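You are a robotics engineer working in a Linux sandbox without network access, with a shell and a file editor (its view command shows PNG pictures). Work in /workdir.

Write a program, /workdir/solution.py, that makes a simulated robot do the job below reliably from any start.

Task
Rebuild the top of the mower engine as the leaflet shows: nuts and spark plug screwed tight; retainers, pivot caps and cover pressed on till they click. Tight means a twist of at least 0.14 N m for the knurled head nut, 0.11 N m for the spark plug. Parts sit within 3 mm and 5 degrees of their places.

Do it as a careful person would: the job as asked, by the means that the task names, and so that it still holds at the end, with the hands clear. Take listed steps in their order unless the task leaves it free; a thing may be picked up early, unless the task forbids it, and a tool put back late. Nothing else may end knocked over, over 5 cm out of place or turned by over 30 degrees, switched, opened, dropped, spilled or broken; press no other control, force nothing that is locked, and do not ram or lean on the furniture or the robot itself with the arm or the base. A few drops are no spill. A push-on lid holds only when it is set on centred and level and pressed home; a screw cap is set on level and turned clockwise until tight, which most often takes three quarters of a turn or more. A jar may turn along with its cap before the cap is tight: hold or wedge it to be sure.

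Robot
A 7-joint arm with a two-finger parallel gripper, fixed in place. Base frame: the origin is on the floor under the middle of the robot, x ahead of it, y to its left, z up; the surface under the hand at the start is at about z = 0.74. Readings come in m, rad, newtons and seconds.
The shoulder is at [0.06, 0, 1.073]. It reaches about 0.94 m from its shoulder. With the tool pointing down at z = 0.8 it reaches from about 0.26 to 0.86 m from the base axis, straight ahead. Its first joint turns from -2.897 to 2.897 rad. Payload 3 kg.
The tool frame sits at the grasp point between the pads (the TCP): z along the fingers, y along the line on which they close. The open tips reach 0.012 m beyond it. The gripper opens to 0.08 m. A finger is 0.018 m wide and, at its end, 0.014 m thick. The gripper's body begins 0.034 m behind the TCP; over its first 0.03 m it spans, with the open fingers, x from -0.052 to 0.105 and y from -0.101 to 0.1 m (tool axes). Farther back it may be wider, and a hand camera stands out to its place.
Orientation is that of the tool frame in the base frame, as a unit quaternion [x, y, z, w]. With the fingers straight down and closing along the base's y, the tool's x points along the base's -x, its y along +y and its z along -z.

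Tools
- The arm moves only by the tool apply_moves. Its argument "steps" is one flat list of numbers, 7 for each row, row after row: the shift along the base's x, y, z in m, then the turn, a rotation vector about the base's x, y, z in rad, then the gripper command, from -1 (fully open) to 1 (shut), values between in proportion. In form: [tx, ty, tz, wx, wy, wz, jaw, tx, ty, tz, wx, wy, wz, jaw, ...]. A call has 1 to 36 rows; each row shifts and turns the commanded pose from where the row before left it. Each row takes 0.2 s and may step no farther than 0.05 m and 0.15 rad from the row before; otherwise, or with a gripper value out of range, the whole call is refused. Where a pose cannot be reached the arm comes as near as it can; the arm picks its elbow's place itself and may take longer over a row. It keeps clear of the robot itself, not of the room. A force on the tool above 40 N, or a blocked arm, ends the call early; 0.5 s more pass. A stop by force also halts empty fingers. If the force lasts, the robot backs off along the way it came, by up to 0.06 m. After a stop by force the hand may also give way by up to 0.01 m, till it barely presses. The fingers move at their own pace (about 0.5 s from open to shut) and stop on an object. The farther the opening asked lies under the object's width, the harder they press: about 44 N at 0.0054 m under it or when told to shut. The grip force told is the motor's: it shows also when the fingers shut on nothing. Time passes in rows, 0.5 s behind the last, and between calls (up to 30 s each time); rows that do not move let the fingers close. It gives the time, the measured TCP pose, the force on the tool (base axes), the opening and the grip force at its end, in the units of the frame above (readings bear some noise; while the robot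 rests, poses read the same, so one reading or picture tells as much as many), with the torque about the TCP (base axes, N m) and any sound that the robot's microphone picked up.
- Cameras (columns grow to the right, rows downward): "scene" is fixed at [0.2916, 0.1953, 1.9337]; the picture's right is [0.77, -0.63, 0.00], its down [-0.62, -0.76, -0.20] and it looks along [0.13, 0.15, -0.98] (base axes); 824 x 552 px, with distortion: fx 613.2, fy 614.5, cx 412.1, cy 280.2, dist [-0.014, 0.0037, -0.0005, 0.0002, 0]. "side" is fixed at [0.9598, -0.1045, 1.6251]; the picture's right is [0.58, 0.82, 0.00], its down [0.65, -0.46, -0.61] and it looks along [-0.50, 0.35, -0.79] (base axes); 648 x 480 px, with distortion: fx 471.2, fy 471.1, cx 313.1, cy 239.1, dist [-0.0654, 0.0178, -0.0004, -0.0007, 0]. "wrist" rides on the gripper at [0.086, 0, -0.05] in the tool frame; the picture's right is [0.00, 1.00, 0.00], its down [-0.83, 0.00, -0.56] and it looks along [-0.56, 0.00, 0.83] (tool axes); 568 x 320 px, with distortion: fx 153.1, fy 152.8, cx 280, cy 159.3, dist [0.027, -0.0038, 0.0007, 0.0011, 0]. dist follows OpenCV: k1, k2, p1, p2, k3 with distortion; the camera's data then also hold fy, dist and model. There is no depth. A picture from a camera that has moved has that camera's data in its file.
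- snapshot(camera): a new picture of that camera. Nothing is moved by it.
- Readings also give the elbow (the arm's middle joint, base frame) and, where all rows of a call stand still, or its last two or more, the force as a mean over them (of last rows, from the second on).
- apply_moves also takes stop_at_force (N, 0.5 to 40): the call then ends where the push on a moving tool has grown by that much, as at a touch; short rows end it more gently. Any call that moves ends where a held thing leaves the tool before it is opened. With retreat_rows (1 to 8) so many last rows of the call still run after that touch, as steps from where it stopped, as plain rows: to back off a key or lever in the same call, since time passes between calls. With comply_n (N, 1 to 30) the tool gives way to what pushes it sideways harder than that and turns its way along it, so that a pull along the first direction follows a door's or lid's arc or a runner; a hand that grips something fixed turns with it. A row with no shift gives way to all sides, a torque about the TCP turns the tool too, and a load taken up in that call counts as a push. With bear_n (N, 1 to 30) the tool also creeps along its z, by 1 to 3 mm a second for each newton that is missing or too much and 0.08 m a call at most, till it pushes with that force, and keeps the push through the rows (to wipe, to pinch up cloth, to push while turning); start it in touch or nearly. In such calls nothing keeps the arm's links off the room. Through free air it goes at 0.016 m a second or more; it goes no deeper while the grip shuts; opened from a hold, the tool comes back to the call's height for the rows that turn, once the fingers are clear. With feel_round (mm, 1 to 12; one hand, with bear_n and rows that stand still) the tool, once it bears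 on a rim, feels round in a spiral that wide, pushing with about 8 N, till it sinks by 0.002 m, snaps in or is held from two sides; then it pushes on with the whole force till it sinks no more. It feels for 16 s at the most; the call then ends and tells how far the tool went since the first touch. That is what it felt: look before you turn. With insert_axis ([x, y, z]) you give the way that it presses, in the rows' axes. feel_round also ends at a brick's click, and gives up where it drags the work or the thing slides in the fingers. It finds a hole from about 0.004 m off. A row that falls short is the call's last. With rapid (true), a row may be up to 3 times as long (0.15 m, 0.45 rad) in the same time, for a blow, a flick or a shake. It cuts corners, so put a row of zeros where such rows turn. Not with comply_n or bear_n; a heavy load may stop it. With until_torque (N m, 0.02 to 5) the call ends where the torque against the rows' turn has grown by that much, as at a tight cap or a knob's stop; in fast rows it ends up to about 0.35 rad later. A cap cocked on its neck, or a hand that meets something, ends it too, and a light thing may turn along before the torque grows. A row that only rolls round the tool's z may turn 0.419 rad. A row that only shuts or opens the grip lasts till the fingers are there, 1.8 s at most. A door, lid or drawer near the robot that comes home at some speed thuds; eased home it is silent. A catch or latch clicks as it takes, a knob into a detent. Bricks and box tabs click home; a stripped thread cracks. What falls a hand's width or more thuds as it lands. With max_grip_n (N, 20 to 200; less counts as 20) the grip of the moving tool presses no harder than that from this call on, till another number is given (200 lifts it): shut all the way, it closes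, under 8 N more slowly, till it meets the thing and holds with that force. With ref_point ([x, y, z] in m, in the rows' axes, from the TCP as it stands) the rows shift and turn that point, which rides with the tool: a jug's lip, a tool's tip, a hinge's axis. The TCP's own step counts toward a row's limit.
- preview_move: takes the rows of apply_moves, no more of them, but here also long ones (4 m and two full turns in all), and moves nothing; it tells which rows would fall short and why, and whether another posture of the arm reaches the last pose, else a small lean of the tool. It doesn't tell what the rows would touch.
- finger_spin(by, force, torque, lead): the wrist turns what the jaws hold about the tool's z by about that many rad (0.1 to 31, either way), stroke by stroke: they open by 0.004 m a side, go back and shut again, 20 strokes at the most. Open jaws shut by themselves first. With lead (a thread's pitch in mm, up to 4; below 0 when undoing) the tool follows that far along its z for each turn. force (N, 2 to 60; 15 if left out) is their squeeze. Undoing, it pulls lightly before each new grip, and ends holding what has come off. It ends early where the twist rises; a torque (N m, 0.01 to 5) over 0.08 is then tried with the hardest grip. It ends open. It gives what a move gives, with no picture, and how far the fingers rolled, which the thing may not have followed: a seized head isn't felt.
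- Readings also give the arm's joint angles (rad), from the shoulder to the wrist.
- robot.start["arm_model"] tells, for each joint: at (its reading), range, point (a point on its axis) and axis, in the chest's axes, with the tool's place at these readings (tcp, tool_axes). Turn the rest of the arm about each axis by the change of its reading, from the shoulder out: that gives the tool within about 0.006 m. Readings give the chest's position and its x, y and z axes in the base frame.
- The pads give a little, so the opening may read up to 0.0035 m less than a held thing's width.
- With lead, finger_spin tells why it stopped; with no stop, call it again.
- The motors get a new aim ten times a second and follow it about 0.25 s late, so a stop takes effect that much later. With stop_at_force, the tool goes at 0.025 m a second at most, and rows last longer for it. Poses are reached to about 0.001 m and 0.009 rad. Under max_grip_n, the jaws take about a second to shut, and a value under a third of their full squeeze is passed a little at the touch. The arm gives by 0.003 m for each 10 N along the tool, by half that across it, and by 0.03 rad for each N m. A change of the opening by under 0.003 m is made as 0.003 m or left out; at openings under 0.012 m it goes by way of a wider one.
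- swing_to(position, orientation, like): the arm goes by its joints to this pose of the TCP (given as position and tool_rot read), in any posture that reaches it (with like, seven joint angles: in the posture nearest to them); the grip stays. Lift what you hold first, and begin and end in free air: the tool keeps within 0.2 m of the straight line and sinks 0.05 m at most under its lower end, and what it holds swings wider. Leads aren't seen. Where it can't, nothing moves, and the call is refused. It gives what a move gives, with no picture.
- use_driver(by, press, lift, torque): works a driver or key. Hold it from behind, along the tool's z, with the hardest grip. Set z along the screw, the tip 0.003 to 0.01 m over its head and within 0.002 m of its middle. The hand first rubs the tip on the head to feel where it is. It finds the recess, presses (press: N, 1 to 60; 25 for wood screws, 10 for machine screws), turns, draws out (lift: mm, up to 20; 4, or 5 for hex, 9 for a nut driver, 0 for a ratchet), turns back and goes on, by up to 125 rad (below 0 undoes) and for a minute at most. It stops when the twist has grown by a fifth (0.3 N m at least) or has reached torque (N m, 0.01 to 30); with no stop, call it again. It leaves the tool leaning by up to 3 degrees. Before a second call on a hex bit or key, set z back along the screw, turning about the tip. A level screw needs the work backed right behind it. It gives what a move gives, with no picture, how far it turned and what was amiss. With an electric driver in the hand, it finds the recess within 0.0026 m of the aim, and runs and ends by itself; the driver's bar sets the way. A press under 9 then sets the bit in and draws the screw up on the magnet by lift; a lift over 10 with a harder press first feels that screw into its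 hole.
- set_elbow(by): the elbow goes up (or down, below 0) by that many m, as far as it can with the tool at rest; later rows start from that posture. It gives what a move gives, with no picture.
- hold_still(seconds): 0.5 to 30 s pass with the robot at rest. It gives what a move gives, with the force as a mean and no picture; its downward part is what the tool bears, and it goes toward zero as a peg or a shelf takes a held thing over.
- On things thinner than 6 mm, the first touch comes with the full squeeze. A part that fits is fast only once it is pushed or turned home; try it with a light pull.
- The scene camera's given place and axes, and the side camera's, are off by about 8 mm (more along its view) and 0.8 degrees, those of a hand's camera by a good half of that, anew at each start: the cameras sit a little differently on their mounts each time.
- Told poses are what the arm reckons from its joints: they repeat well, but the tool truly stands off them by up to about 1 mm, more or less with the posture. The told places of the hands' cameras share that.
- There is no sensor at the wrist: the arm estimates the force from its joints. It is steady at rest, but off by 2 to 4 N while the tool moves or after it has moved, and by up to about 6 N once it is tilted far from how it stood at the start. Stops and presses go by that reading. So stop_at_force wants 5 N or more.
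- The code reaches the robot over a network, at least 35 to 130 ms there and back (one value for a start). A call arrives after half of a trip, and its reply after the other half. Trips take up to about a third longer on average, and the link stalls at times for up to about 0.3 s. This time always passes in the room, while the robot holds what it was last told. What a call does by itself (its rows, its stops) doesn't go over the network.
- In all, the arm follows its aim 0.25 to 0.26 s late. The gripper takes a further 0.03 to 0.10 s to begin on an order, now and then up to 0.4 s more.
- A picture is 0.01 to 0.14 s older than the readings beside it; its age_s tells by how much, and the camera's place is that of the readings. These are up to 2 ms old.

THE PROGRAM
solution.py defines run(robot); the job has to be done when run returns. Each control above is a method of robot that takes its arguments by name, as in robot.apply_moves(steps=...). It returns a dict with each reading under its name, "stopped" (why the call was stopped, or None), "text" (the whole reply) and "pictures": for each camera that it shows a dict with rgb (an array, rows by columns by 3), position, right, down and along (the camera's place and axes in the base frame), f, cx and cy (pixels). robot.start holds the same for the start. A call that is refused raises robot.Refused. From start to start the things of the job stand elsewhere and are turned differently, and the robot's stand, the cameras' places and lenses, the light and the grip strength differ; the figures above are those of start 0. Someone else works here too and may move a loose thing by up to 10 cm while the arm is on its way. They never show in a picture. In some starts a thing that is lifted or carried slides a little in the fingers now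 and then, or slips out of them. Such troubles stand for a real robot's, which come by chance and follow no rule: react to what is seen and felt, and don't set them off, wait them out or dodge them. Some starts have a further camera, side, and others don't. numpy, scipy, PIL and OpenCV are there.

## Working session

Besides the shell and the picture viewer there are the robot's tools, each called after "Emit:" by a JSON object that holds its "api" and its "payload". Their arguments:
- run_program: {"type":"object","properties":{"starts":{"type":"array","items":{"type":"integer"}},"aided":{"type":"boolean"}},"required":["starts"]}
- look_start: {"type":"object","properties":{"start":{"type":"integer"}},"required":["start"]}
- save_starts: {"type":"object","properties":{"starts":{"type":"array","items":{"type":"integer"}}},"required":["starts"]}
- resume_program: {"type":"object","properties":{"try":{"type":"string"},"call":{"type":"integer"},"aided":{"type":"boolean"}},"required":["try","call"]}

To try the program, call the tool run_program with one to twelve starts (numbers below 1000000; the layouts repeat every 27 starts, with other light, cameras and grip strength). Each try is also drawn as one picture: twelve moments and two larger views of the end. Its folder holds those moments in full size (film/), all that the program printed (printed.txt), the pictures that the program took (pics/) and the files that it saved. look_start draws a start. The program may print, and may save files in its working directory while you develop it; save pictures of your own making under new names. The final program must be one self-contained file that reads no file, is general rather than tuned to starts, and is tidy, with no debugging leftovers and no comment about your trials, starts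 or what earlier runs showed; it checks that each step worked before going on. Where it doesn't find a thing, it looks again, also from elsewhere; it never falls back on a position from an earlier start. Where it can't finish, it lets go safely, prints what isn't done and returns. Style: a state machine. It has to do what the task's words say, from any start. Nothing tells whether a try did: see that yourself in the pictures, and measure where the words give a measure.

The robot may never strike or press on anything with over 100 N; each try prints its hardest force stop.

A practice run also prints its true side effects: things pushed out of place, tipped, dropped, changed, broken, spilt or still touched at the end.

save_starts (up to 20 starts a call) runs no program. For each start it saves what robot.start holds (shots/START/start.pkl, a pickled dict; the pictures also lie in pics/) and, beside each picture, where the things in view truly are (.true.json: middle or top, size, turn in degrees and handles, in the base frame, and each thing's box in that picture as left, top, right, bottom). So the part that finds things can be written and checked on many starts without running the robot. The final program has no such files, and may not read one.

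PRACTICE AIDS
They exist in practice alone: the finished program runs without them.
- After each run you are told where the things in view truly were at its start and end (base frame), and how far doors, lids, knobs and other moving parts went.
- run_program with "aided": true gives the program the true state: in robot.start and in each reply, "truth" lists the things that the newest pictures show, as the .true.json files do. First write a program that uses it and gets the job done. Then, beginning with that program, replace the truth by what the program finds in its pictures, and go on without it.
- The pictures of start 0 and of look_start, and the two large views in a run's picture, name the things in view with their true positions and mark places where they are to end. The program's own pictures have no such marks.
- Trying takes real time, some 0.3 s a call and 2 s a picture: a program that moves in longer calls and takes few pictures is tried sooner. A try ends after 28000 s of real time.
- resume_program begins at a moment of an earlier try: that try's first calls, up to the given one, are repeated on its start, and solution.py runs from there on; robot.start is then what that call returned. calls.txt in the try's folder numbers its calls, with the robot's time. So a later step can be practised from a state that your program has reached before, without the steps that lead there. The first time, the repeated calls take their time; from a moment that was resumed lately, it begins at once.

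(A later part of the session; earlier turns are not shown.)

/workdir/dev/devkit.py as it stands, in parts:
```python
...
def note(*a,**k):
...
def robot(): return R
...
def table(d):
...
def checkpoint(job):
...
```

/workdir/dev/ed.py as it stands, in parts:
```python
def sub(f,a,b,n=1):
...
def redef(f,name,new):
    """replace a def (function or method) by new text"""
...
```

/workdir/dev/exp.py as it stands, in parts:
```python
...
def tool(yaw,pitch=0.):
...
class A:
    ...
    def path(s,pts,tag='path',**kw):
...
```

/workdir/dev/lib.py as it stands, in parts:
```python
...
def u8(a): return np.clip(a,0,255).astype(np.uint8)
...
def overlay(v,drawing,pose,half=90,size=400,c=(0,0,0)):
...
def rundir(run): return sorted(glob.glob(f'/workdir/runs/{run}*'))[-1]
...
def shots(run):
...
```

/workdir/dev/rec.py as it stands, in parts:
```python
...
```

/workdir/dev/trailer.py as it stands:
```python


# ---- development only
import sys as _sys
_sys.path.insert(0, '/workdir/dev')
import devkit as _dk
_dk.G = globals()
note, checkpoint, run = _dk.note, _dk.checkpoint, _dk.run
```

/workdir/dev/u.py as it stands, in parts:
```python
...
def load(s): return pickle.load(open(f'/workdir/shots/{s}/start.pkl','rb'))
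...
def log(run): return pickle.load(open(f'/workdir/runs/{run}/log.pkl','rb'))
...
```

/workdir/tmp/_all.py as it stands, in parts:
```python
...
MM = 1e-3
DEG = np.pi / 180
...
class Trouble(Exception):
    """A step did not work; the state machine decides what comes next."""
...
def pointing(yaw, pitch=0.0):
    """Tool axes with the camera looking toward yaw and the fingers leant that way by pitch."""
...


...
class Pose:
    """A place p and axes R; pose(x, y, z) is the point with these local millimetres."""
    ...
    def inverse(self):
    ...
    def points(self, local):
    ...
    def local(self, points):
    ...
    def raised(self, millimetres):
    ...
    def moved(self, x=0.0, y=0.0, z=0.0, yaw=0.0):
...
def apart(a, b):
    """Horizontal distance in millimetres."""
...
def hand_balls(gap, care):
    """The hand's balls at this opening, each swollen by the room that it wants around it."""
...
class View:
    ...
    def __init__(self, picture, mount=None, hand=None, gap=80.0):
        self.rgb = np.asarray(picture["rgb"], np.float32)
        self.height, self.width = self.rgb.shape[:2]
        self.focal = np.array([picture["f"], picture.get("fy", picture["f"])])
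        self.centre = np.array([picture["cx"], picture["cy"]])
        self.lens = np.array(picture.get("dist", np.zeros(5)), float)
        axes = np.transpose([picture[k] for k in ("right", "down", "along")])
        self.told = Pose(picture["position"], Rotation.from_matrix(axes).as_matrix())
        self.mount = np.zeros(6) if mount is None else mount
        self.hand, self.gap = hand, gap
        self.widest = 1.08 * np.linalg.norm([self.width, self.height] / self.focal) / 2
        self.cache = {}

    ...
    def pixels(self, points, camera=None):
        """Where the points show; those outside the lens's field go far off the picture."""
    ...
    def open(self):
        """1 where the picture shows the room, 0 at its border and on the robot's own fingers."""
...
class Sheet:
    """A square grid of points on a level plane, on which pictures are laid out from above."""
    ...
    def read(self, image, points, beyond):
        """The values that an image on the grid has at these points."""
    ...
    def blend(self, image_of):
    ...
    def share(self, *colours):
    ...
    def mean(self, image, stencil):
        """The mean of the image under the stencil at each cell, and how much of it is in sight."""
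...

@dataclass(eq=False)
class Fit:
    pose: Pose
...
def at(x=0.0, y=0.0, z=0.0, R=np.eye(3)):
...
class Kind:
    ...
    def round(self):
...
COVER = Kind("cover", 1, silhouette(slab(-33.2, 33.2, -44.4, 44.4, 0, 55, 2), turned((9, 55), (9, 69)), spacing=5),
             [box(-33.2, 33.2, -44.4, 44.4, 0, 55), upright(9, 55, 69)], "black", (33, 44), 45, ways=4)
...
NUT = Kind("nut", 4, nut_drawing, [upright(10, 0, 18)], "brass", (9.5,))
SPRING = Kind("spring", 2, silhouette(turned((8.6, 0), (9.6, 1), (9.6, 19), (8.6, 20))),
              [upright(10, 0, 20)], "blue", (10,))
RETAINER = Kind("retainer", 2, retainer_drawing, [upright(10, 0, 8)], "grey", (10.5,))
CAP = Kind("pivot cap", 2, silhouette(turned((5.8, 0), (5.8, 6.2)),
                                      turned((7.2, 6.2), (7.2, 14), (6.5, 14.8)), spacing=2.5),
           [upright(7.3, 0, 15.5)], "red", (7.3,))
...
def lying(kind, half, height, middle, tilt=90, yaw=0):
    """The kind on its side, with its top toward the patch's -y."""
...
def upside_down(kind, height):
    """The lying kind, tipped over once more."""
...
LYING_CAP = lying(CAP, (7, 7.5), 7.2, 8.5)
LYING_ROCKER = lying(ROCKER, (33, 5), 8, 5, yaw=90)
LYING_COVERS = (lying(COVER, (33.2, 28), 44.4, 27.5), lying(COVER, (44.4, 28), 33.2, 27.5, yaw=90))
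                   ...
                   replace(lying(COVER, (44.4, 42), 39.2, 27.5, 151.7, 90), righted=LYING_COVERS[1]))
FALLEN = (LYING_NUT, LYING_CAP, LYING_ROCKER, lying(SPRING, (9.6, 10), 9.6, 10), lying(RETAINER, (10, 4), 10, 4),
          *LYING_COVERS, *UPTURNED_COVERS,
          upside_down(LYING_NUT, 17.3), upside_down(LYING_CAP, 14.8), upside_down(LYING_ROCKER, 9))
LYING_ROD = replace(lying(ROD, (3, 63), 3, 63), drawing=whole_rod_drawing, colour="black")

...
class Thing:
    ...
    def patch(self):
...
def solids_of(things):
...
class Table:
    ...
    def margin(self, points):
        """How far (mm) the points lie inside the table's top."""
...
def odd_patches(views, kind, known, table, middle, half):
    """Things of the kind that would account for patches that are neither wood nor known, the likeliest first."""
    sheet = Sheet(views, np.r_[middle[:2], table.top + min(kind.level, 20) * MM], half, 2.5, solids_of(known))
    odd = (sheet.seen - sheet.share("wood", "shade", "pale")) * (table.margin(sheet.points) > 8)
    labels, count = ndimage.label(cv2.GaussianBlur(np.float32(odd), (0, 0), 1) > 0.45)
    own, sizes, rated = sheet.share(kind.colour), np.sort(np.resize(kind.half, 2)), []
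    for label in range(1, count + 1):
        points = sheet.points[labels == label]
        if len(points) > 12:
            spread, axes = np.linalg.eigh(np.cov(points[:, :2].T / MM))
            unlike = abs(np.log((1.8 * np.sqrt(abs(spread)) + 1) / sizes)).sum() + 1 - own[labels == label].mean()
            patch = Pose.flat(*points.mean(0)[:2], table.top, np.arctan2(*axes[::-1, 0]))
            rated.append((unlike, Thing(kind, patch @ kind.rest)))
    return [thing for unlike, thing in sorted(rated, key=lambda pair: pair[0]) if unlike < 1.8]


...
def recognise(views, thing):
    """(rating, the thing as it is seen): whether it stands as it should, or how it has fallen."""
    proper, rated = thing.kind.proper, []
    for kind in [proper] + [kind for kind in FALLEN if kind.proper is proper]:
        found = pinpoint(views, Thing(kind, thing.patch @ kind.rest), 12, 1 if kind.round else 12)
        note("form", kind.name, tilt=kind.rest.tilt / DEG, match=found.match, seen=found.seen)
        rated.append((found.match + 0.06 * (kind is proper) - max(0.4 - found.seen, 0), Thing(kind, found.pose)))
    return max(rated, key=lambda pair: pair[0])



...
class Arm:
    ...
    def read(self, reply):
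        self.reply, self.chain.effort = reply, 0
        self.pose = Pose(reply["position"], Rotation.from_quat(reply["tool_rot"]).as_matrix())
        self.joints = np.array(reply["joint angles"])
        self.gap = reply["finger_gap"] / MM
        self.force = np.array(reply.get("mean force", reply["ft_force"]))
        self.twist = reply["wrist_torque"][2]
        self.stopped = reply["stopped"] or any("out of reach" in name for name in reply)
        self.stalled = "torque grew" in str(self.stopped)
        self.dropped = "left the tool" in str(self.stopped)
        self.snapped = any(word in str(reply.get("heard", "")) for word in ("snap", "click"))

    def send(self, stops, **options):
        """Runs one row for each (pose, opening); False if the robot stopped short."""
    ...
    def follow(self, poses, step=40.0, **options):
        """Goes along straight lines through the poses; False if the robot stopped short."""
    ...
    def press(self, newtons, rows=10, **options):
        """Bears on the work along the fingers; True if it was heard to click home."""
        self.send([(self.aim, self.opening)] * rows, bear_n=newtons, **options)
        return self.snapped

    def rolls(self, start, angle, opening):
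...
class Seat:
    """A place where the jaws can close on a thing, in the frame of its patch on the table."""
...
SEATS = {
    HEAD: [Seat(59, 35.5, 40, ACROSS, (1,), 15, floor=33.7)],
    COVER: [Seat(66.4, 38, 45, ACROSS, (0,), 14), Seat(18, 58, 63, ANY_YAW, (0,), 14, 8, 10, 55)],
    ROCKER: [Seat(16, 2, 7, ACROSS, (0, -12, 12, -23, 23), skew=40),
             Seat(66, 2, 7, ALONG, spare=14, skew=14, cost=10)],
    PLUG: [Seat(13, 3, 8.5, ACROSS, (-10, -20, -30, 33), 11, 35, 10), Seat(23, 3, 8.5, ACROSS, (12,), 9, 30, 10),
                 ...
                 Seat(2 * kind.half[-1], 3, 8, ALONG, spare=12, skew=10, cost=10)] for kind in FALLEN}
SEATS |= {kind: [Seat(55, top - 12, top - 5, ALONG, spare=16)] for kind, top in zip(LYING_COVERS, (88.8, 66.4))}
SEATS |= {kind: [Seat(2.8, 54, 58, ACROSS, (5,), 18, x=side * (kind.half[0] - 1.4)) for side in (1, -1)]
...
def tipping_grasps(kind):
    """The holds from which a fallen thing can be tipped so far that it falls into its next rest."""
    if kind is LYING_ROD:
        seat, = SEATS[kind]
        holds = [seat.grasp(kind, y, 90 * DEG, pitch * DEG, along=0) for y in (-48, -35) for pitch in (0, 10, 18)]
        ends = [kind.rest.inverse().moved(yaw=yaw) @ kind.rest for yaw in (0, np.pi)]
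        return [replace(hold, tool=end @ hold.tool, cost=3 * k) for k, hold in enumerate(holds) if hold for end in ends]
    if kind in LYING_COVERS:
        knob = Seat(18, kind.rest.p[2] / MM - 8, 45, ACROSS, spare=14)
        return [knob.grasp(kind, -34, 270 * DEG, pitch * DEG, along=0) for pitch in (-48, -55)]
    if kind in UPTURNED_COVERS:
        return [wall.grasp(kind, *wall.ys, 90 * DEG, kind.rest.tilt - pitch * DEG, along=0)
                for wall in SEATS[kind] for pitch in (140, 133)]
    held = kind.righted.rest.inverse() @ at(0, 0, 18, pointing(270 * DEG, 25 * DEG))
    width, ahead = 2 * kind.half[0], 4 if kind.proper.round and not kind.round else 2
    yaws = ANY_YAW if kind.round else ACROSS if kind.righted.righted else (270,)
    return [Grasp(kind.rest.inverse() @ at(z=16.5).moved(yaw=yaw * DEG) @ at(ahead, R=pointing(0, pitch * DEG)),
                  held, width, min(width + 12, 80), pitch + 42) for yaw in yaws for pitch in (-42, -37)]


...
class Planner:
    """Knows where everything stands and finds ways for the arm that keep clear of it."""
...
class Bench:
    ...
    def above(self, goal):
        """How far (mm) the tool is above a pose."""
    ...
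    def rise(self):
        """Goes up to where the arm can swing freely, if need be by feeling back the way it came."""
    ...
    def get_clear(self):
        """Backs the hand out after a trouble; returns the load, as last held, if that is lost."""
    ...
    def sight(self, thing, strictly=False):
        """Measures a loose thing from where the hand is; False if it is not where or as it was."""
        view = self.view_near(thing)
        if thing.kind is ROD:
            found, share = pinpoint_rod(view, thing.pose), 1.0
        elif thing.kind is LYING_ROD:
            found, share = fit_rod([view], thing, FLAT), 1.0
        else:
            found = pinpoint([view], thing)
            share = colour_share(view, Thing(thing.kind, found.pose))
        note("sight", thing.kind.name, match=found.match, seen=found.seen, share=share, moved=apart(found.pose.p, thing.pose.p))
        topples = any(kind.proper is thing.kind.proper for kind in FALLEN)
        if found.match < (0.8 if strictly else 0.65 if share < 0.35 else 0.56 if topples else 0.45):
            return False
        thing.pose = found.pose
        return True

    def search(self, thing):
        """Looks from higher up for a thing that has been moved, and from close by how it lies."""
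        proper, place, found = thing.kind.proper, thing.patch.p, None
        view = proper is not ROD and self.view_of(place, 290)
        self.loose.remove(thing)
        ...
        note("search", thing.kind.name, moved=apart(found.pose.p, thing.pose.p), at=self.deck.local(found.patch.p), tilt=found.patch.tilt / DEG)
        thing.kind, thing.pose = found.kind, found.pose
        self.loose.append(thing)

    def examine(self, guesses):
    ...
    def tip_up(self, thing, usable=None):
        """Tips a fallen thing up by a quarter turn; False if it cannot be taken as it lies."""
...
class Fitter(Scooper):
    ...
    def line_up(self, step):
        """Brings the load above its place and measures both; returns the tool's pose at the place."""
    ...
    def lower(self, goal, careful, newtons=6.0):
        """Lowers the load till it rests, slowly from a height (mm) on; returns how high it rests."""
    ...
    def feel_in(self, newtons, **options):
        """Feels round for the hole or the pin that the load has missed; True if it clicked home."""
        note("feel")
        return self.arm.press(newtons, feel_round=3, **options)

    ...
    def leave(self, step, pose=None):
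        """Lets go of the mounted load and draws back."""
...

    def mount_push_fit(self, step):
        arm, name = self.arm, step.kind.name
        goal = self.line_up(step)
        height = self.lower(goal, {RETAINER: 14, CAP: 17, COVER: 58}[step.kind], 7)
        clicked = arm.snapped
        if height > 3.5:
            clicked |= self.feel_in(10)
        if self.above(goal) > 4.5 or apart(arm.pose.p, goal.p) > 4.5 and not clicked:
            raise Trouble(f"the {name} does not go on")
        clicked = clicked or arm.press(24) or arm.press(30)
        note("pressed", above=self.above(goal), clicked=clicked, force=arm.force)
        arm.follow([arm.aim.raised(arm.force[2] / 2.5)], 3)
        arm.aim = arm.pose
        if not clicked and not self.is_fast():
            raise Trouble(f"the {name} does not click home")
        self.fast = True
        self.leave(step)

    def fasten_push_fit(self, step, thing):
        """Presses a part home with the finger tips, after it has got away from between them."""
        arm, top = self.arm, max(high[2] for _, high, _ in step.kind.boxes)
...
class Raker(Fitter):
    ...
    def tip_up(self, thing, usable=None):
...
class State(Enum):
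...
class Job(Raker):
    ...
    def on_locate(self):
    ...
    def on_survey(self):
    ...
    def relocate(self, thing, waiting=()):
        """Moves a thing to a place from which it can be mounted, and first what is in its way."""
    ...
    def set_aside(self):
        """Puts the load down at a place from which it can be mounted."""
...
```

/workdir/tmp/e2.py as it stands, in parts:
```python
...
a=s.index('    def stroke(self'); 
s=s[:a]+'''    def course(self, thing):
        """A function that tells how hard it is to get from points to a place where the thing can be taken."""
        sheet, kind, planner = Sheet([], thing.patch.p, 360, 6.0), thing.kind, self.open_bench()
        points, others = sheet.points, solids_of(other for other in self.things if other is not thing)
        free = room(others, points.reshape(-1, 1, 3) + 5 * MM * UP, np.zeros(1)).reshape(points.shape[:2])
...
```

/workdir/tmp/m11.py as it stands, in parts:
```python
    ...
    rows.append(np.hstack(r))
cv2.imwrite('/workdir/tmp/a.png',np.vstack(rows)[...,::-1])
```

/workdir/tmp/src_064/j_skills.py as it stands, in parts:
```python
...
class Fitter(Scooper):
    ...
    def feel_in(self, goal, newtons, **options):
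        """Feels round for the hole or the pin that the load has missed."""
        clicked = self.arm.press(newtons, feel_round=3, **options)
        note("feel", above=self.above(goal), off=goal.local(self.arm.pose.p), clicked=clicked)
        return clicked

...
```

```bash
cd /workdir; sed -n 110,258p src/h_plan.py; cat dev/ed.py; cat dev/build.py
```

```text
                      aside * (spare / 2 - 1.5), spare, 4 * along)


def load_balls(thing):
    """Balls that cover a thing, in the frame in which its pose is given."""
    points = []
    for low, high, radius in thing.kind.boxes:
        ticks = [np.unique(np.linspace(a, b, int((b - a) / 16) + 2)) for a, b in zip(low, high)]
        points.append(lattice(*ticks, 0)[:, :3])
        points += [ring(*corner, radius, 6) for corner in lattice(*[t[[0, -1]] for t in ticks[:2]], ticks[2], 0)[:, :3]]
    points = np.unique(np.vstack(points), axis=0)
    return np.c_[thing.pose.points(points) / MM, np.full(len(points), 4.0)]


# ------------------------------------------------------------------------------------------------
# Planning
# ------------------------------------------------------------------------------------------------

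@dataclass
class Spot:
    """A tool pose with its posture, and the way from there up to where the arm can swing freely."""
    pose: Pose
    joints: np.ndarray
    way: list
    top_joints: np.ndarray


class Planner:
    """Knows where everything stands and finds ways for the arm that keep clear of it."""

    HOVER = 50.0
    MOST_TWIST = 1.25   # of the upper arm, in a posture that is chosen freely
    SWIVELS = (0.0, 0.45, -0.45, 0.8, -0.8)

    def __init__(self, chain, table, things, care=6.0):
        self.chain, self.table, self.things = chain, table, things
        self.care = care    # the room that the hand's body is given; the arm gets twice as much
        foot = Pose(np.r_[chain.shoulder[:2], table])
        self.body = [Solid(foot, *upright(100, -100, 220)), Solid(foot, *upright(130, 220, 420))]

    def rate(self, poses, gap, but=(), load=None, seed=None, swivel=None):
        """The room (mm) to spare at each tool pose, below 0 if there is none, and the postures."""
        solids = solids_of(thing for thing in self.things if thing not in but)
        balls = np.array([hand_balls(one, self.care) for one in np.atleast_1d(gap)])
        if load is not None:
            balls = np.concatenate([balls, load_balls(load)[None]], 1)
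        radii = balls[0, :, 3]
        centres = (np.array([pose.p for pose in poses])[:, None]
                   + balls[..., :3] @ np.array([pose.R.T for pose in poses]) * MM)
        spare = room(solids + self.body, centres, radii)
        spare[((centres[..., 2] - self.table) / MM - radii).min(1) < -0.5] = -99
        q, some = np.zeros((len(poses), 7)), np.flatnonzero(spare > -10)
        if len(some):
            seed = None if seed is None else np.broadcast_to(seed, q.shape)[some]
            swivel = None if swivel is None else np.broadcast_to(swivel, len(q))[some]
            q[some], good = self.chain.solve([poses[k] for k in some], swivel, seed)
            good &= abs(q[some, 2]) < (self.MOST_TWIST if seed is None else np.pi)
            centres, radii = self.chain.arm_balls(q[some])
            radii = radii + 2 * self.care
            good &= ((centres[..., 2] - self.table) / MM - radii).min(1) > 0
            spare[some] = np.where(good, np.minimum(spare[some], room(solids, centres, radii)), -99)
        return spare, q

    def passes(self, start, joints, poses, gap, but=(), load=None, margin=0.0):
        """The posture at the end of straight lines through the poses, or None if they are barred."""
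        path = [start]
        for pose in poses:
            path += between(path[-1], pose, 12, 0.1)
        rolls = np.cumsum([0] + [rotvec(a.R.T @ b.R)[2] for a, b in zip(path, path[1:])])
        spare, q = self.rate(path, gap, but, load, joints + np.outer(rolls, np.eye(7)[6]))
        smooth = abs(np.diff(q, axis=0)).max() < 0.5
        least = min(max(spare[0], -8) - 0.5, max(spare[-1] - 0.5, 0), margin)
        return q[-1] if smooth and spare[1:].min() >= least else None

    def way_up(self, pose, joints, gap, load=None):
        """A Spot for the pose, or None if there is no way from it up above everything."""
        balls = np.vstack([hand_balls(gap, self.care)] + ([] if load is None else [load_balls(load)]))
        azimuth, radius = self.chain.azimuth(pose.p), self.chain.radius(pose.p)
        lean = rotvec(pose.R @ pointing(bearing(pose.R)).T)
        tops = []
        for aside, wanted, upright_share in itertools.product(
                (0, 0.25, -0.25), (np.clip(radius, 0.38, 0.7), 0.62, 0.48), (0, 1)):
            R = turn(UP, aside) @ turn(lean, -upright_share) @ pose.R
            height = self.table + (320 - ((balls[:, :3] @ R[2]) - balls[:, 3]).min()) * MM
            tops.append(Pose(np.r_[self.chain.shoulder[:2], max(height, pose.p[2])]
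                             + wanted * heading(azimuth + aside), R))
        spare, _ = self.rate(tops, gap, (), load, joints)
        tops = [top for top, free in zip(tops, spare) if free > 0][:8]
        for shift in (0 * UP, 50 * UP, -50 * pose.R[:, 2], 120 * UP, -120 * pose.R[:, 2], 220 * UP):
            first = pose.shifted(shift * MM)
            halfway = self.passes(pose, joints, [first], gap, (), load)
            for top in tops if halfway is not None else ():
                end = self.passes(first, halfway, [top], gap, (), load)
                if end is not None and abs(end[2]) < max(1.4, abs(joints[2]) + 0.2):
                    return Spot(pose, joints, [first, top], end)
        return None

    def first(self, poses, gap, load=None, suits=None):
        """The Spot of the first of the tool poses that has room and whose posture suits, or None."""
        for swivel in self.SWIVELS:
            spare, q = self.rate(poses, gap, (), load, swivel=swivel)
            for k in np.flatnonzero(spare >= 0)[:24]:
                spot = (suits is None or suits(poses[k], q[k])) and self.way_up(poses[k], q[k], gap, load)
                if spot:
                    return spot
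        return None

    def grasps(self, thing, choice, but=()):
        """(grasp, posture) for those of the grasps that have room, the most promising first."""
        for swivel in self.SWIVELS:
            spare, q = self.rate([thing.pose @ grasp.tool for grasp in choice],
                                 [grasp.opening for grasp in choice], (thing, *but), swivel=swivel)
            cost = ([grasp.cost for grasp in choice] + 10 * np.maximum(abs(q[:, 6]) - 2.2, 0)
                    + 30 * np.maximum(1.0 - q[:, 3], 0) + 70 * np.maximum(q[:, 3] - 2.65, 0)
                    + 40 * np.maximum(0.3 - abs(q[:, 5]), 0) - 12 / self.care * np.minimum(spare, 8))
            yield from [(choice[k], q[k]) for k in np.argsort(cost) if spare[k] >= 0][:10 if swivel else 20]

    def makeshift_grasps(self, thing):
        """Holds for a thing in a tight corner, bred from random ones for the room that they leave."""
        dice, bred = np.random.default_rng(0), []
        brood = dice.random((3000, 10))
        for spread in (0.12, 0.1, 0.07, 0.05, 0.04, 0.03, 0.02, 0):
            grasps = [makeshift_grasp(thing.kind, genes) for genes in brood]
            brood, grasps = brood[[bool(grasp) for grasp in grasps]], list(filter(None, grasps))
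            swivels = np.take(self.SWIVELS, np.int32(brood[:, 9] * len(self.SWIVELS)))
            spare, q = self.rate([thing.pose @ grasp.tool for grasp in grasps],
                                 [grasp.opening for grasp in grasps], (thing,), swivel=swivels)
            merit = np.minimum(spare, 5) - [0.03 * grasp.cost for grasp in grasps] - 10 * np.maximum(0.8 - q[:, 3], 0)
            best = np.argsort(-merit)[:40]
            bred += [grasps[k] for k in best if spare[k] >= 0]
            brood = np.clip(brood[np.tile(best, 12)] + spread * dice.normal(size=(480, 10)), 0, 0.999)
            note("bred", thing.kind.name, spare=spare[best[0]], q4=q[best[0], 3], swivel=swivels[best[0]], n=len(bred)) if not spread else None
        return bred

    def approach(self, thing, grasp, joints, load=None):
        """The Spot from which the tool goes straight to the grasp and comes back, or None."""
        tool = thing.pose @ grasp.tool
        inward = -heading(self.chain.azimuth(tool.p))
        emptied = Planner(self.chain, self.table, [other for other in self.things if other is not thing], self.care)
        for back in (-tool.R[:, 2], UP, unit(UP + 0.5 * inward), unit(UP - 0.5 * inward)):
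            hover = tool.shifted(back * self.HOVER * MM)
            there = self.passes(tool, joints, [hover], grasp.opening, (thing,))
            if there is not None:
                spot = emptied.way_up(hover, there, grasp.opening, load)
                if spot and self.passes(hover, there, spot.way, grasp.opening) is not None:
                    return spot
        return None


def sub(f,a,b,n=1):
    import glob
    f=glob.glob(f'/workdir/src/{f}_*.py')[0] if len(f)<=2 else f
    s=open(f).read(); assert a in s,(f,a); assert n==0 or s.count(a)==1,(f,a,s.count(a)); open(f,'w').write(s.replace(a,b))
def redef(f,name,new):
    """replace a def (function or method) by new text"""
    import glob,re
    f=glob.glob(f'/workdir/src/{f}_*.py')[0]
    L=open(f).read().split('\n'); k=[i for i,l in enumerate(L) if re.match(r' *def %s\('%name,l)]; assert len(k)==1,(name,k); k=k[0]
    ind=len(L[k])-len(L[k].lstrip()); e=k+1
    while e<len(L) and (not L[e].strip() or len(L[e])-len(L[e].lstrip())>ind): e+=1
    while not L[e-1].strip(): e-=1
    L[k:e]=new.strip('\n').split('\n') if new.strip() else []
    open(f,'w').write('\n'.join(L))
import glob,sys,re
src=''.join(open(f).read() for f in sorted(glob.glob('/workdir/src/*.py')))
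if 'final' in sys.argv:
    src=re.sub(r'^ *(note|checkpoint)\(.*\n','',src,flags=re.M)
    src=re.sub(r'^.*# DEVONLY\n','',src,flags=re.M)
else: src+=open('/workdir/dev/trailer.py').read()
compile(src,'solution.py','exec')
open('/workdir/solution.py','w').write(src); print(len(src.split('\n')),'lines')
```

```bash
cd /workdir; grep -h "pressed" runs/06[0-7]_*/notes.txt | grep -c "clicked=1"; grep "pressed" runs/0[56]*/notes.txt | grep -v "clicked=1" | head -30; grep -n -B4 -A6 "clicked=0" runs/067_start129/notes.txt runs/061_start86/notes.txt -h | cut -c1-150 | head -100; sed -n 1,25p src/b_kin.py
```

```text
151
runs/055_start17/notes.txt:[896 v72 t1601] pressed above=-2.8 clicked=0 force=(-10.3,-5.4,29.3)
runs/061_start86/notes.txt:[921 v64 t1620] pressed above=0.00 clicked=0 force=(-9.5,2.0,29.5)
runs/067_start129/notes.txt:[1011 v79 t1871] pressed above=-0.50 clicked=0 force=(-11.7,-5.3,29.6)
runs/067_start129/notes.txt:[1054 v84 t1959] pressed above=-0.30 clicked=0 force=(-11.3,-4.3,29.3)
runs/067_start129/notes.txt:[1064 v85 t1978] pressed above=-0.60 clicked=0 force=(-9.1,-4.4,29.6)
runs/067_start130/notes.txt:[1900 v288 t3702] pressed above=3.5 clicked=0 force=(-5.5,-6.5,29.4)
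323-[1004 v78 t1858] arrived off=0.25
324-[1006 v78 t1861] drift planned=(0.65,0.08,-0.00,2.1,-0.00,0.92,0.67) got=(0.41,0.08,0.25,2.1,-0.03,0.91,0.68)
325-[1007 v79 t1861] load retainer held=0.68 match=0.36 seen=0.71 slide=4.5
326-[1009 v79 t1866] lower above=-0.40 off=(-0.00,0.07) force=(-1.90,1.50,-1.30)
327:[1011 v79 t1871] pressed above=-0.50 clicked=0 force=(-11.7,-5.3,29.6)
328-[1012 v79 t1872] !! {'stopped': 'stopped in row 2: the force on the tool passed its limit at 40 N (the readings are from after the stop); the comm
329-[1013 v79 t1874] pull risen=2.8 force=(-1.73,1.26,-2.1)
330-[1014 v79 t1876] TROUBLE the retainer does not click home 
331-[1014 v79 t1876] == RECOVER retainer cpu=45.1 wall=842.7
332-[1015 v79 t1879] carry lift=0 far=239.2 got=240
333-[1017 v79 t1886] !! {'stopped': 'stopped in row 11: the held thing left the tool; the commanded pose is now the measured one', 'heard': 'thud', 's
--
345-[1045 v83 t1943] arrived off=0.26
346-[1047 v83 t1946] drift planned=(0.65,0.08,-0.00,2.1,-0.00,0.92,0.67) got=(0.39,0.08,0.27,2.1,-0.02,0.92,0.68)
347-[1048 v84 t1946] load retainer held=0.65 match=0.65 seen=0.65 slide=0.15
348-[1052 v84 t1954] lower above=-0.20 off=(-0.02,-0.03) force=(-1.90,2.6,-0.90)
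349:[1054 v84 t1959] pressed above=-0.30 clicked=0 force=(-11.3,-4.3,29.3)
350-[1055 v84 t1960] !! {'stopped': 'stopped in row 2: the force on the tool passed its limit at 40 N (the readings are from after the stop); the comm
351-[1056 v84 t1962] pull risen=2.8 force=(-1.20,3.1,-2.6)
352-[1057 v84 t1964] TROUBLE the retainer does not click home 
353-[1057 v84 t1964] == RECOVER retainer cpu=46.5 wall=883.0
354-[1058 v84 t1967] == MOUNT retainer cpu=46.5 wall=884.8
355-[1059 v84 t1968] drift planned=(0.65,0.08,-0.00,2.1,-0.00,0.92,0.67) got=(0.39,0.08,0.27,2.2,-0.03,0.91,0.69)
356-[1060 v85 t1968] load retainer held=0.70 match=0.33 seen=0.77 slide=9.8
357-[1062 v85 t1973] lower above=-0.50 off=(-0.32,-0.02) force=(0.00,2.4,-1.50)
358:[1064 v85 t1978] pressed above=-0.60 clicked=0 force=(-9.1,-4.4,29.6)
359-[1066 v85 t1982] pull risen=0.10 force=(-2.4,1.18,2.4)
360-[1069 v85 t1988] == FASTEN retainer cpu=46.6 wall=901.3
361-[1069 v85 t1988] == CHECK retainer cpu=46.6 wall=901.3
362-[1070 v86 t1988] inspect retainer None 0 match=0.62 seen=1.00 at=(0.18,0.22,0.00) turn=0.00 share=0.89
363-[1070 v86 t1988] == PREPARE retainer cpu=46.7 wall=901.9
364-[1070 v86 t1988] == FETCH retainer cpu=46.7 wall=901.9
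--
234-[912 v63 t1601] grip retainer gap=18.4 force=36.9 miss=(0.04,0.00,0.30) cost=0.00
235-[913 v63 t1603] == MOUNT retainer cpu=68.5 wall=752.3
236-[917 v64 t1610] load retainer held=0.84 match=0.84 seen=0.61 slide=2.6
237-[919 v64 t1615] lower above=2.1 off=(-0.28,-0.55) force=(-1.10,0.30,1.20)
238:[921 v64 t1620] pressed above=0.00 clicked=0 force=(-9.5,2.0,29.5)
239-[923 v64 t1623] pull risen=0.00 force=(0.05,0.84,4.2)
240-[926 v64 t1629] == FASTEN retainer cpu=68.7 wall=771.3
241-[926 v64 t1629] == CHECK retainer cpu=68.7 wall=771.3
242-[927 v65 t1629] inspect retainer None 0 match=0.69 seen=1.00 at=(-0.86,0.11,0.00) turn=0.00 share=0.09
243-[927 v65 t1629] == PREPARE push rod cpu=68.8 wall=771.8
244-[927 v65 t1629] == FETCH push rod cpu=68.8 wall=771.8
# ------------------------------------------------------------------------------------------------
# The arm's shape and its joints
# ------------------------------------------------------------------------------------------------

def lattice(xs, ys, zs, radius):
    return np.array([(x, y, z, radius) for x in xs for y in ys for z in zs], float)


# Balls (x, y, z, radius) in the tool frame. FINGER is the +y finger with the jaws shut.
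FINGER = np.vstack([lattice((-9, 0, 9), (0, 7, 14), (12,), 0)]
                   + [lattice((-4.5, 4.5), (4.5, thick - 4.5), (z,), 4.6) for z, thick in
                      ((7, 14), (1, 14.5), (-5, 16), (-12, 19), (-19, 22), (-26, 25), (-32, 27))])
HAND = np.vstack([lattice(np.linspace(-22, 22, 5), np.linspace(-100, 100, 21), (-35,), 1),
                  lattice((-14, 14), np.linspace(-88, 88, 9), (-52, -76), 16),
                  lattice((0,), np.linspace(-70, 70, 7), (-98,), 33),
                  lattice((-42,), (-12, 0, 12), (-50, -65, -80), 12),
                  lattice((-52,), (-22, 0, 22), (-40,), 0),
                  lattice((93,), (0,), (-61,), 24), lattice((45, 70), (-8, 8), (-72, -95), 20),
                  lattice((0,), (0,), (-140, -175, -210, -245), 49)])
# Balls along the forearm (toward the wrist, along the wrist's hinge, radius) from the wrist.
FOREARM = np.array([(-384, 0, 62), (-340, 0, 60), (-300, 0, 58), (-260, 0, 58), (-220, 8, 56),
                    (-185, 35, 46), (-150, 68, 38), (-115, 82, 38), (-80, 86, 40), (-45, 84, 46),
                    (0, 74, 56), (0, 35, 52), (0, -5, 54)], float)
```

```bash
cd /workdir; cat dev/lib.py | head -70; grep -n "TROUBLE\|TRUTH\|search\|examine" runs/068_start0/notes.txt runs/068_start3/notes.txt | cut -c1-200; ls runs/068_start0/ck; grep -n "class Sheet" -A50 src/c_view.py
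```

```text
import glob,os,sys,pickle
sys.path.insert(0,'/workdir/dev')
_src=''.join(open(f).read() for f in sorted(glob.glob('/workdir/src/*.py')))
open('/workdir/tmp/_all.py','w').write(_src)
exec(compile(_src,'/workdir/tmp/_all.py','exec'))
from u import load,truth,grid
def handof(r): return Pose(r['position'],Rotation.from_quat(r['tool_rot']).as_matrix())
def u8(a): return np.clip(a,0,255).astype(np.uint8)
def label(im,t,xy=(4,16),c=(255,255,0),s=.55): cv2.putText(im,str(t),tuple(int(v) for v in xy),0,s,c,1,cv2.LINE_AA); return im
from rec import views as rawviews
def getviews(run,tag=None,mount=None):
    return [View(p,mount,handof(r),r['finger_gap']*1000) for t,r,p in rawviews(run) if tag is None or t==tag]
def overlay(v,drawing,pose,half=90,size=400,c=(0,0,0)):
    cw=pose(*c); eye=v.camera.p; d=np.linalg.norm(cw-eye); az=(cw-eye)/d; ax=unit(v.camera.R[:,0]-az*(az@v.camera.R[:,0])); ay=np.cross(az,ax)
    a=(np.arange(size)-(size-1)/2)*2*half*MM/size; U,W=np.meshgrid(a,a)
    im=u8(cv2.remap(v.rgb,v.pixels(cw+U[...,None]*ax+W[...,None]*ay).astype(np.float32),None,cv2.INTER_CUBIC))
    if drawing:
        X=pose.points(drawing(pose.local(eye))[:,:3])-eye
        for q in np.stack([X@ax,X@ay],1)/(X@az)[:,None]*d*size/2/(half*MM)+(size-1)/2: cv2.circle(im,tuple(int(t*16) for t in q),14,(0,255,0),-1,cv2.LINE_AA,4)
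    return im
SURVEY={}
for _d in sorted(glob.glob('/workdir/runs/03[789]_*')+glob.glob('/workdir/runs/040_*')):
    _s=int(_d.split('start')[1])
    if _s not in (30,40,41): SURVEY[_s%27]=os.path.basename(_d)
def alltruth(L):
    T={}
    for s in (L,L+27):
        if os.path.exists(f'/workdir/shots/{s}'):
            for t in truth(s): T[(t['name'],tuple(np.round(t['centre'],2)))]=t
    return list(T.values())
def calib(L):
    p,R,m=pickle.load(open('/workdir/tmp/cal.pkl','rb'))[L]; return Pose(p,R),m
def survey(L,tags=('survey','over')):
    deck,m=calib(L); return deck,[v for t in tags for v in getviews(SURVEY[L],t,m)]
def plane(deck,x0,x1,y0,y1,z,step):
    X,Y=np.meshgrid(np.arange(x0,x1,step),np.arange(y1,y0,-step)); return deck.points(np.stack([X,Y,X*0+z],-1))
def things(L):
    K={k.name:k for k in (BLOCK,LEAFLET,HOLDER)+LOOSE}
    return [Thing(K[n],Pose(p,R)) for n,p,R in pickle.load(open(f'/workdir/tmp/things{L}.pkl','rb'))]
import devkit
devkit.G=globals(); note=devkit.note; checkpoint=lambda job:None
KINDS={k.name:k for k in list(globals().values()) if isinstance(k,Kind) and not k.righted}
def rundir(run): return sorted(glob.glob(f'/workdir/runs/{run}*'))[-1]
def loadjob(run,call):
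    f=sorted(glob.glob(rundir(run)+'/ck/%04d_*'%call))[0]; return pickle.load(open(f,'rb'))
def shots(run):
    out=[]
    for t,r,p in rawviews(run):
        c=r['ctx']; v=View(p,c and c['mount'],handof(r),r['finger_gap']*1000); v.tag=t; v.call=r['call']; v.truth=r['truth']
        v.step=v.load=None
        if c:
            v.deck=c['deck'] and Pose(*c['deck']); v.load=c['load'] and Thing(KINDS[c['load'][0]],Pose(*c['load'][1:])); v.step=STEPS[-c['step']] if c['step'] else None
            v.things=[Thing(KINDS[n],Pose(a,b)) for n,a,b,m in c['things']]; v.mounted=[t for t,e in zip(v.things,c['things']) if e[3]]
        out.append(v)
    return out
def full(v,drawing=None,pose=None,k=2.5):
    im=cv2.resize(u8(v.rgb),None,fx=k,fy=k,interpolation=cv2.INTER_CUBIC)
    if drawing:
        for q in v.pixels(pose.points(drawing(pose.local(v.camera.p))[:,:3])): cv2.circle(im,tuple(int(t*16) for t in (q+.5)*k-.5),20,(0,255,0),-1,cv2.LINE_AA,4)
    return im
runs/068_start0/notes.txt:15:[73 v17 t139] TROUBLE the load slipped out of the fingers
runs/068_start0/notes.txt:26:[109 v21 t215] examine retainer rating=0.11 at=(40.7,-116.7,-160.0)
runs/068_start0/notes.txt:27:[109 v21 t215] TROUBLE the retainer is not where it was
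runs/068_start3/notes.txt:17:[95 v19 t187] examine retainer rating=1.00 at=(402.7,-90.0,-160.0)
runs/068_start3/notes.txt:18:[95 v19 t187] search retainer moved=37.2 at=(402.7,-90.0,-160.0) tilt=0.00
runs/068_start3/notes.txt:19:[95 v19 t187] TRUTH retainer seen tilt 0 [('spring retainer', 180, 1.5)]
runs/068_start3/notes.txt:29:[125 v23 t247] examine retainer rating=0.15 at=(158.0,-161.5,-160.0)
runs/068_start3/notes.txt:32:[133 v25 t265] examine retainer rating=0.36 at=(668.0,-168.8,-160.0)
runs/068_start3/notes.txt:33:[133 v25 t265] TROUBLE the retainer is not where it was
0060_LOCATE.pkl
0075_LOCATE.pkl
0110_LOCATE.pkl
122:class Sheet:
123-    """A square grid of points on a level plane, on which pictures are laid out from above."""
124-
125-    def __init__(self, views, middle, half, step, hiding=()):
126-        self.views, self.middle, self.step = views, np.array(middle, float), step
127-        self.size = 2 * int(half / step) + 1
128-        self.points = self.point(*np.indices((self.size, self.size)))
129-        self.layers = []
130-        for view in views:
131-            pixels = view.pixels(self.points)
132-            distance = np.linalg.norm(self.points - view.camera.p, axis=-1)
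133-            steep = (view.camera.p[2] - self.middle[2]) / distance
134-            weight = view.sample(view.clear_of(hiding), pixels) * (steep > 0.4) / distance ** 3
135-            self.layers.append((view, pixels, np.float32(weight)))
136-        self.weight = sum(weight for _, _, weight in self.layers)
137-        self.seen = np.float32(self.weight > 0)
138-
139-    def point(self, i, j):
140-        offset = np.stack(np.broadcast_arrays(i - self.size // 2, j - self.size // 2, 0), -1)
141-        return self.middle + offset * self.step * MM
142-
143-    def read(self, image, points, beyond):
144-        """The values that an image on the grid has at these points."""
145-        cells = (np.asarray(points) - self.middle)[..., :2] / MM / self.step + self.size // 2
146-        return ndimage.map_coordinates(image, np.moveaxis(cells, -1, 0), order=1, cval=beyond)
147-
148-    def blend(self, image_of):
149-        return sum(view.sample(image_of(view), pixels) * weight
150-                   for view, pixels, weight in self.layers) / (self.weight + 1e-9)
151-
152-    def share(self, *colours):
153-        return self.blend(lambda view: view.coloured(*colours))
154-
155-    def mean(self, image, stencil):
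156-        """The mean of the image under the stencil at each cell, and how much of it is in sight."""
157-        stencil = np.float32(stencil) / np.sum(stencil)
158-        seen = cv2.filter2D(self.seen, -1, stencil, borderType=cv2.BORDER_CONSTANT)
159-        return cv2.filter2D(image, -1, stencil, borderType=cv2.BORDER_CONSTANT) / (seen + 1e-3), seen
160-
161-    def offsets(self, reach):
162-        """Offsets (mm) of the cells of a stencil from its middle."""
163-        cells = np.arange(-int(reach / self.step) - 1, int(reach / self.step) + 2) * self.step
164-        return np.stack(np.meshgrid(cells, cells, [0.0], indexing="ij"), -1)[:, :, 0]
165-
166-
```

```bash
cd /workdir; cat > tmp/s8.py <<'E'
import sys; sys.path.insert(0,'/workdir/dev')
from lib import *
ims=[]
for run,i in (('068_start0',19),('068_start3',21)):
    V=shots(run); v=V[i]; job=pickle.load(open(sorted(glob.glob(rundir(run)+'/ck/*'))[-1],'rb'))
    tr=[x for x in v.truth if 'retainer' in x['name']]; print(tr)
    t=[x for x in tr if 60<x.get('tilt',0)<120]
    if not t: continue
    c=np.array(t[0]['centre'])
    known=[x for x in v.things if apart(x.patch.p,c)>25]
    sheet=Sheet([v],np.r_[c[:2],job.table.top+8*MM],250,2.5,solids_of(known))
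    odd=(sheet.seen-sheet.share("wood","shade","pale"))*(job.table.margin(sheet.points)>8)
    b=cv2.GaussianBlur(np.float32(odd),(0,0),1)
    print(np.round(b[94:107,94:107],1), job.table.margin(c[None]), v.pixels(c[None]))
    ims+= [cv2.resize(u8(sheet.blend(lambda v:v.rgb[...,0])[...,None].repeat(3,2)),(500,500)),cv2.resize(u8(b[...,None].repeat(3,2)*255),(500,500)), overlay(v,None,Pose(c),40,500)]
from PIL import Image
Image.fromarray(np.vstack([np.hstack(ims[k:k+3]) for k in range(0,len(ims),3)])).save('tmp/a.png')
E
python tmp/s8.py
```

```text
[{'name': 'spring retainer', 'centre': [0.222, 0.6, 0.744], 'size': [0.021, 0.021, 0.008], 'yaw': -44.0, 'tilt': 180, 'foot_top_z': [0.74, 0.748]}, {'name': 'spring retainer', 'centre': [0.644, 0.211, 0.75], 'size': [0.021, 0.021, 0.008], 'yaw': -10.0, 'tilt': 90, 'foot_top_z': [0.736, 0.763]}]
[[0.  0.  0.  0.  0.  0.  0.  0.  0.  0.  0.  0.  0. ]
 [0.  0.  0.  0.  0.  0.  0.  0.  0.  0.  0.  0.  0. ]
 [0.  0.  0.  0.  0.  0.  0.  0.  0.  0.  0.  0.  0. ]
 [0.  0.  0.  0.  0.1 0.2 0.2 0.2 0.1 0.  0.  0.  0. ]
 [0.  0.  0.  0.1 0.3 0.5 0.6 0.4 0.2 0.  0.  0.  0. ]
 [0.  0.  0.  0.2 0.5 0.7 0.8 0.6 0.2 0.  0.  0.  0. ]
 [0.  0.  0.  0.2 0.5 0.8 0.8 0.6 0.2 0.  0.  0.  0. ]
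 [0.  0.  0.  0.1 0.4 0.6 0.6 0.4 0.1 0.  0.  0.  0. ]
 [0.  0.  0.  0.  0.2 0.3 0.3 0.2 0.1 0.  0.  0.  0. ]
 [0.  0.  0.  0.  0.  0.1 0.1 0.1 0.  0.  0.  0.  0. ]
 [0.  0.  0.  0.  0.  0.  0.  0.  0.  0.  0.  0.  0. ]
 [0.  0.  0.  0.  0.  0.  0.  0.  0.  0.  0.  0.  0. ]
 [0.  0.  0.  0.  0.  0.  0.  0.  0.  0.  0.  0.  0. ]] [133.71627219] [[278.66277437 172.2654134 ]]
[{'name': 'spring retainer', 'centre': [0.557, 0.576, 0.744], 'size': [0.021, 0.021, 0.008], 'yaw': 118.0, 'tilt': 0, 'foot_top_z': [0.74, 0.748]}, {'name': 'spring retainer', 'centre': [0.681, 0.108, 0.75], 'size': [0.021, 0.021, 0.008], 'yaw': -176.0, 'tilt': 90, 'foot_top_z': [0.736, 0.763]}]
[[0.  0.  0.  0.  0.  0.  0.  0.  0.  0.  0.  0.  0. ]
 [0.  0.  0.  0.  0.  0.  0.  0.  0.  0.  0.  0.  0. ]
 [0.  0.  0.  0.  0.  0.1 0.2 0.2 0.1 0.  0.  0.  0. ]
 [0.  0.  0.  0.  0.1 0.2 0.5 0.5 0.3 0.1 0.  0.  0. ]
 [0.  0.  0.  0.  0.1 0.4 0.7 0.7 0.5 0.2 0.1 0.  0. ]
 [0.  0.  0.  0.  0.1 0.4 0.7 0.8 0.6 0.3 0.1 0.  0. ]
 [0.  0.  0.  0.  0.1 0.3 0.6 0.7 0.5 0.2 0.1 0.  0. ]
 [0.  0.  0.  0.  0.  0.2 0.4 0.4 0.3 0.1 0.  0.  0. ]
 [0.  0.  0.  0.  0.  0.1 0.1 0.2 0.1 0.  0.  0.  0. ]
 [0.  0.  0.  0.  0.  0.  0.  0.  0.  0.  0.  0.  0. ]
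 [0.  0.  0.  0.  0.  0.  0.  0.  0.  0.  0.  0.  0. ]
 [0.  0.  0.  0.  0.  0.  0.  0.  0.  0.  0.  0.  0. ]
 [0.  0.  0.  0.  0.  0.  0.  0.  0.  0.  0.  0.  0. ]] [129.3903713] [[263.34766478 168.11791032]]
```

```bash
cd /workdir; cp -r src tmp/src_068; cat > tmp/e1.py <<'E'
import sys; sys.path.insert(0,'/workdir/dev')
from ed import *
sub('e','''LYING_ROCKER = lying(''','''LYING_RETAINER = lying(RETAINER, (10, 4), 10, 4)
LYING_ROCKER = lying(''')
sub('e','''lying(SPRING, (9.6, 10), 9.6, 10), lying(RETAINER, (10, 4), 10, 4),
          *LYING_COVERS''','''LYING_RETAINER, lying(SPRING, (9.6, 10), 9.6, 10),
          *LYING_COVERS''')
sub('e','''LYING_ROD = replace(''','''UPTURNED_RETAINER = upside_down(LYING_RETAINER, 8)     # looks the same as an upright one, but does not click
LYING_ROD = replace(''')
sub('e','''@dataclass(eq=False)
class Thing:''','''def forms(proper):
    """The ways of lying on the table in which a kind can be told apart by sight."""
    return [proper] + [kind for kind in FALLEN if kind.proper is proper]


@dataclass(eq=False)
class Thing:''')
sub('f','''    proper, rated = thing.kind.proper, []
    for kind in [proper] + [kind for kind in FALLEN if kind.proper is proper]:''','''    proper, rated = thing.kind.proper, []
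    for kind in forms(proper):''')
sub('f','''    own, sizes, rated = sheet.share(kind.colour), np.sort(np.resize(kind.half, 2)), []''','''    own, sizes, rated = sheet.share(kind.colour), np.sort([np.resize(form.half, 2) for form in forms(kind)]), []''')
sub('f','''        if len(points) > 12:''','''        if len(points) > 6:''')
sub('f','''            unlike = abs(np.log((1.8 * np.sqrt(abs(spread)) + 1) / sizes)).sum() + 1 - own[labels == label].mean()
''','''            unlike = abs(np.log((1.8 * np.sqrt(abs(spread)) + 1) / sizes)).sum(1).min() + 1 - own[labels == label].mean()
''')
sub('f','''(0, 0), 1) > 0.45)''','''(0, 0), 1) > 0.42)''')
sub('i','''        topples = any(kind.proper is thing.kind.proper for kind in FALLEN)
''','''        topples = len(forms(thing.kind.proper)) > 1
''')
sub('i','''        thing.kind, thing.pose = found.kind, found.pose
        self.loose.append(thing)
''','''        if found.kind is RETAINER and thing.kind is UPTURNED_RETAINER:
            found = Thing(thing.kind, found.patch @ thing.kind.rest)
        elif found.kind is LYING_RETAINER and found.pose.R[:, 2] @ thing.pose.R[:, 2] < 0:
            found.pose = found.patch.moved(yaw=np.pi) @ found.kind.rest
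        thing.kind, thing.pose = found.kind, found.pose
        self.loose.append(thing)
''')
sub('h','''SEATS |= {kind: [Seat(55''','''SEATS[UPTURNED_RETAINER] = SEATS[RETAINER]
SEATS |= {kind: [Seat(55''')
sub('h','''    held = kind.righted.rest.inverse() @ at(0, 0, 18, pointing(270 * DEG, 25 * DEG))
''','''    height, end, pitches = (21, 30, (-46, -43)) if kind is UPTURNED_RETAINER else (18, 25, (-42, -37))
    held = kind.righted.rest.inverse() @ at(0, 0, height, pointing(270 * DEG, end * DEG))
''')
sub('h','''pitch + 42) for yaw in yaws for pitch in (-42, -37)]''','''pitch - pitches[0]) for yaw in yaws for pitch in pitches]''')
sub('g','''        self.mount = np.zeros(6)
        self.read(robot.start)''','''        self.mount, self.clicks = np.zeros(6), 0
        self.read(robot.start)''')
sub('g','''        self.snapped = any(word in str(reply.get("heard", "")) for word in ("snap", "click"))
''','''        self.clicks += any(word in str(reply.get("heard", "")) for word in ("snap", "click"))
''')
sub('g','''        self.send([(self.aim, self.opening)] * rows, bear_n=newtons, **options)
        return self.snapped
''','''        clicks = self.clicks
        self.send([(self.aim, self.opening)] * rows, bear_n=newtons, **options)
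        return self.clicks > clicks
''')
sub('j','''        """Feels round for the hole or the pin that the load has missed; True if it clicked home."""
        note("feel")
        return self.arm.press(''','''        """Feels round for the hole or the pin that the load has missed."""
        note("feel")
        self.arm.press(''')
redef('j','mount_push_fit','''
    def mount_push_fit(self, step):
        arm, name = self.arm, step.kind.name
        goal, clicks = self.line_up(step), arm.clicks
        if self.lower(goal, {RETAINER: 14, CAP: 17, COVER: 58}[step.kind], 7) > 3.5:
            self.feel_in(10)
        clicked = arm.clicks > clicks
        if self.above(goal) > 4.5 or apart(arm.pose.p, goal.p) > 4.5 and not clicked:
            raise Trouble(f"the {name} does not go on")
        clicked = clicked or arm.press(24) or self.above(goal) > 0.5 and arm.press(30)
        note("pressed", above=self.above(goal), clicked=clicked, force=arm.force)
        if not clicked and step.kind is RETAINER and self.above(goal) < 2:
            self.load = Thing(UPTURNED_RETAINER, self.load.pose @ UPTURNED_RETAINER.rest)
        arm.follow([arm.aim.raised(arm.force[2] / 2.5)], 3)
        arm.aim = arm.pose
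        if not clicked:
            raise Trouble(f"the {name} does not click home")
        self.fast = True
        self.leave(step)
''')
E
python tmp/e1.py; grep -n "snapped" src/* dev/*.py; grep -h "pressed" runs/06[0-7]_*/notes.txt | grep "clicked=1" | sed 's/.*,//; s/)//' | sort -n | tail -8
cat > tmp/s9.py <<'E'
import sys; sys.path.insert(0,'/workdir/dev')
from lib import *
for run,i in (('068_start0',19),('068_start3',21)):
    V=shots(run); v=V[i]; job=pickle.load(open(sorted(glob.glob(rundir(run)+'/ck/*'))[-1],'rb'))
    c=np.array([x for x in v.truth if 'retainer' in x['name'] and 60<x.get('tilt',0)<120][0]['centre'])
    known=[x for x in v.things if not (x.kind is RETAINER and apart(x.patch.p,c)<150)]
    for k in (RETAINER,NUT,CAP):
        print(run,k.name,[round(apart(g.patch.p,c)) for g in odd_patches([v],k,known,job.table,c,250)])
for g in tipping_grasps(UPTURNED_RETAINER)[:2]:
    t=UPTURNED_RETAINER.rest@g.tool; print(t.p*1e3, t.local(np.array([0,0,.004])), t.tilt/DEG, g.width,g.opening,g.cost)
    P=Planner.__new__(Planner); b=hand_balls(g.opening,6); print((t.points(b[:,:3])[:,2]/MM-b[:,3]).min())
    t=(LYING_RETAINER.rest@g.held).raised(4); print((t.points(b[:,:3])[:,2]/MM-b[:,3]).min())
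    t=(LYING_RETAINER.rest@g.held)@g.tool.inverse(); print('disc at release',t(z=4)*1e3,t.R[:,2], LYING_RETAINER.rest.R[:,2])
E
python tmp/s9.py
```

```text
21.6
21.6
21.7
21.8
21.8
27.9
28.1
28.5
068_start0 retainer [236, 2]
068_start0 nut []
068_start0 pivot cap [2]
068_start3 retainer [4, 260, 245]
068_start3 nut [260]
068_start3 pivot cap [4]
[ 2.00000000e+00 -1.23976261e-31  1.65000000e+01] [-7.60243076e+00  1.23976261e-31  1.01219092e+01] 134.0 21.0 33.0 0
0.19004135144417034
1.3275496308507684
disc at release [-3.07553546e-15 -1.16448528e+01  1.60353849e+01] [-3.37913611e-16 -9.70295726e-01 -2.41921896e-01] [ 0.00000000e+00 -1.00000000e+00  2.22044605e-16]
[ 2.00000000e+00 -1.23976261e-31  1.65000000e+01] [-7.06227210e+00  1.23976261e-31  1.05059180e+01] 137.00000000000003 21.0 33.0 3
0.08577034000746675
1.3275496308507684
disc at release [-3.01429850e-15 -1.13690660e+01  1.54327442e+01] [-3.34806992e-16 -9.56304756e-01 -2.92371705e-01] [ 0.00000000e+00 -1.00000000e+00  2.22044605e-16]
```

```bash
cd /workdir; cat > tmp/e2.py <<'E'
import sys; sys.path.insert(0,'/workdir/dev')
from ed import *
sub('j','arm.press(24) or self.above(goal) > 0.5 and arm.press(30)','arm.press(24) or arm.press(30)')
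E
python tmp/e2.py; cat > tmp/hook.py <<'E'
job.on_locate(); job.on_survey()
def tell(t):
    tr=job.arm.robot.r.snapshot(camera='wrist').get('truth') or []
    tr=[x for x in tr if apart(np.array(x['centre']),t.patch.p)<25]
    note('TRUTH',t.kind.name,'seen tilt %.0f'%(t.kind.rest.tilt/DEG),np.round(t.pose.R[:,2],1),[(x['name'],x.get('tilt'),round(apart(np.array(x['centre']),t.patch.p),1)) for x in tr])
for thing in [t for t in job.loose if t.kind is RETAINER]:
    thing.kind,thing.pose=UPTURNED_RETAINER,thing.patch@UPTURNED_RETAINER.rest
    for _ in range(4):
        if not thing.kind.righted: break
        checkpoint(job)
        try:
            if not job.tip_up(thing): note('NOTIP'); job.relocate(thing)
        except Trouble as e:
            note('TROUBLE',e); job.get_clear()
            if job.load: job.set_aside()
        thing=job.loose[-1]; tell(thing)
job.rise()
job.state=State.DONE
E
python dev/build.py
```

```text
3018 lines
```

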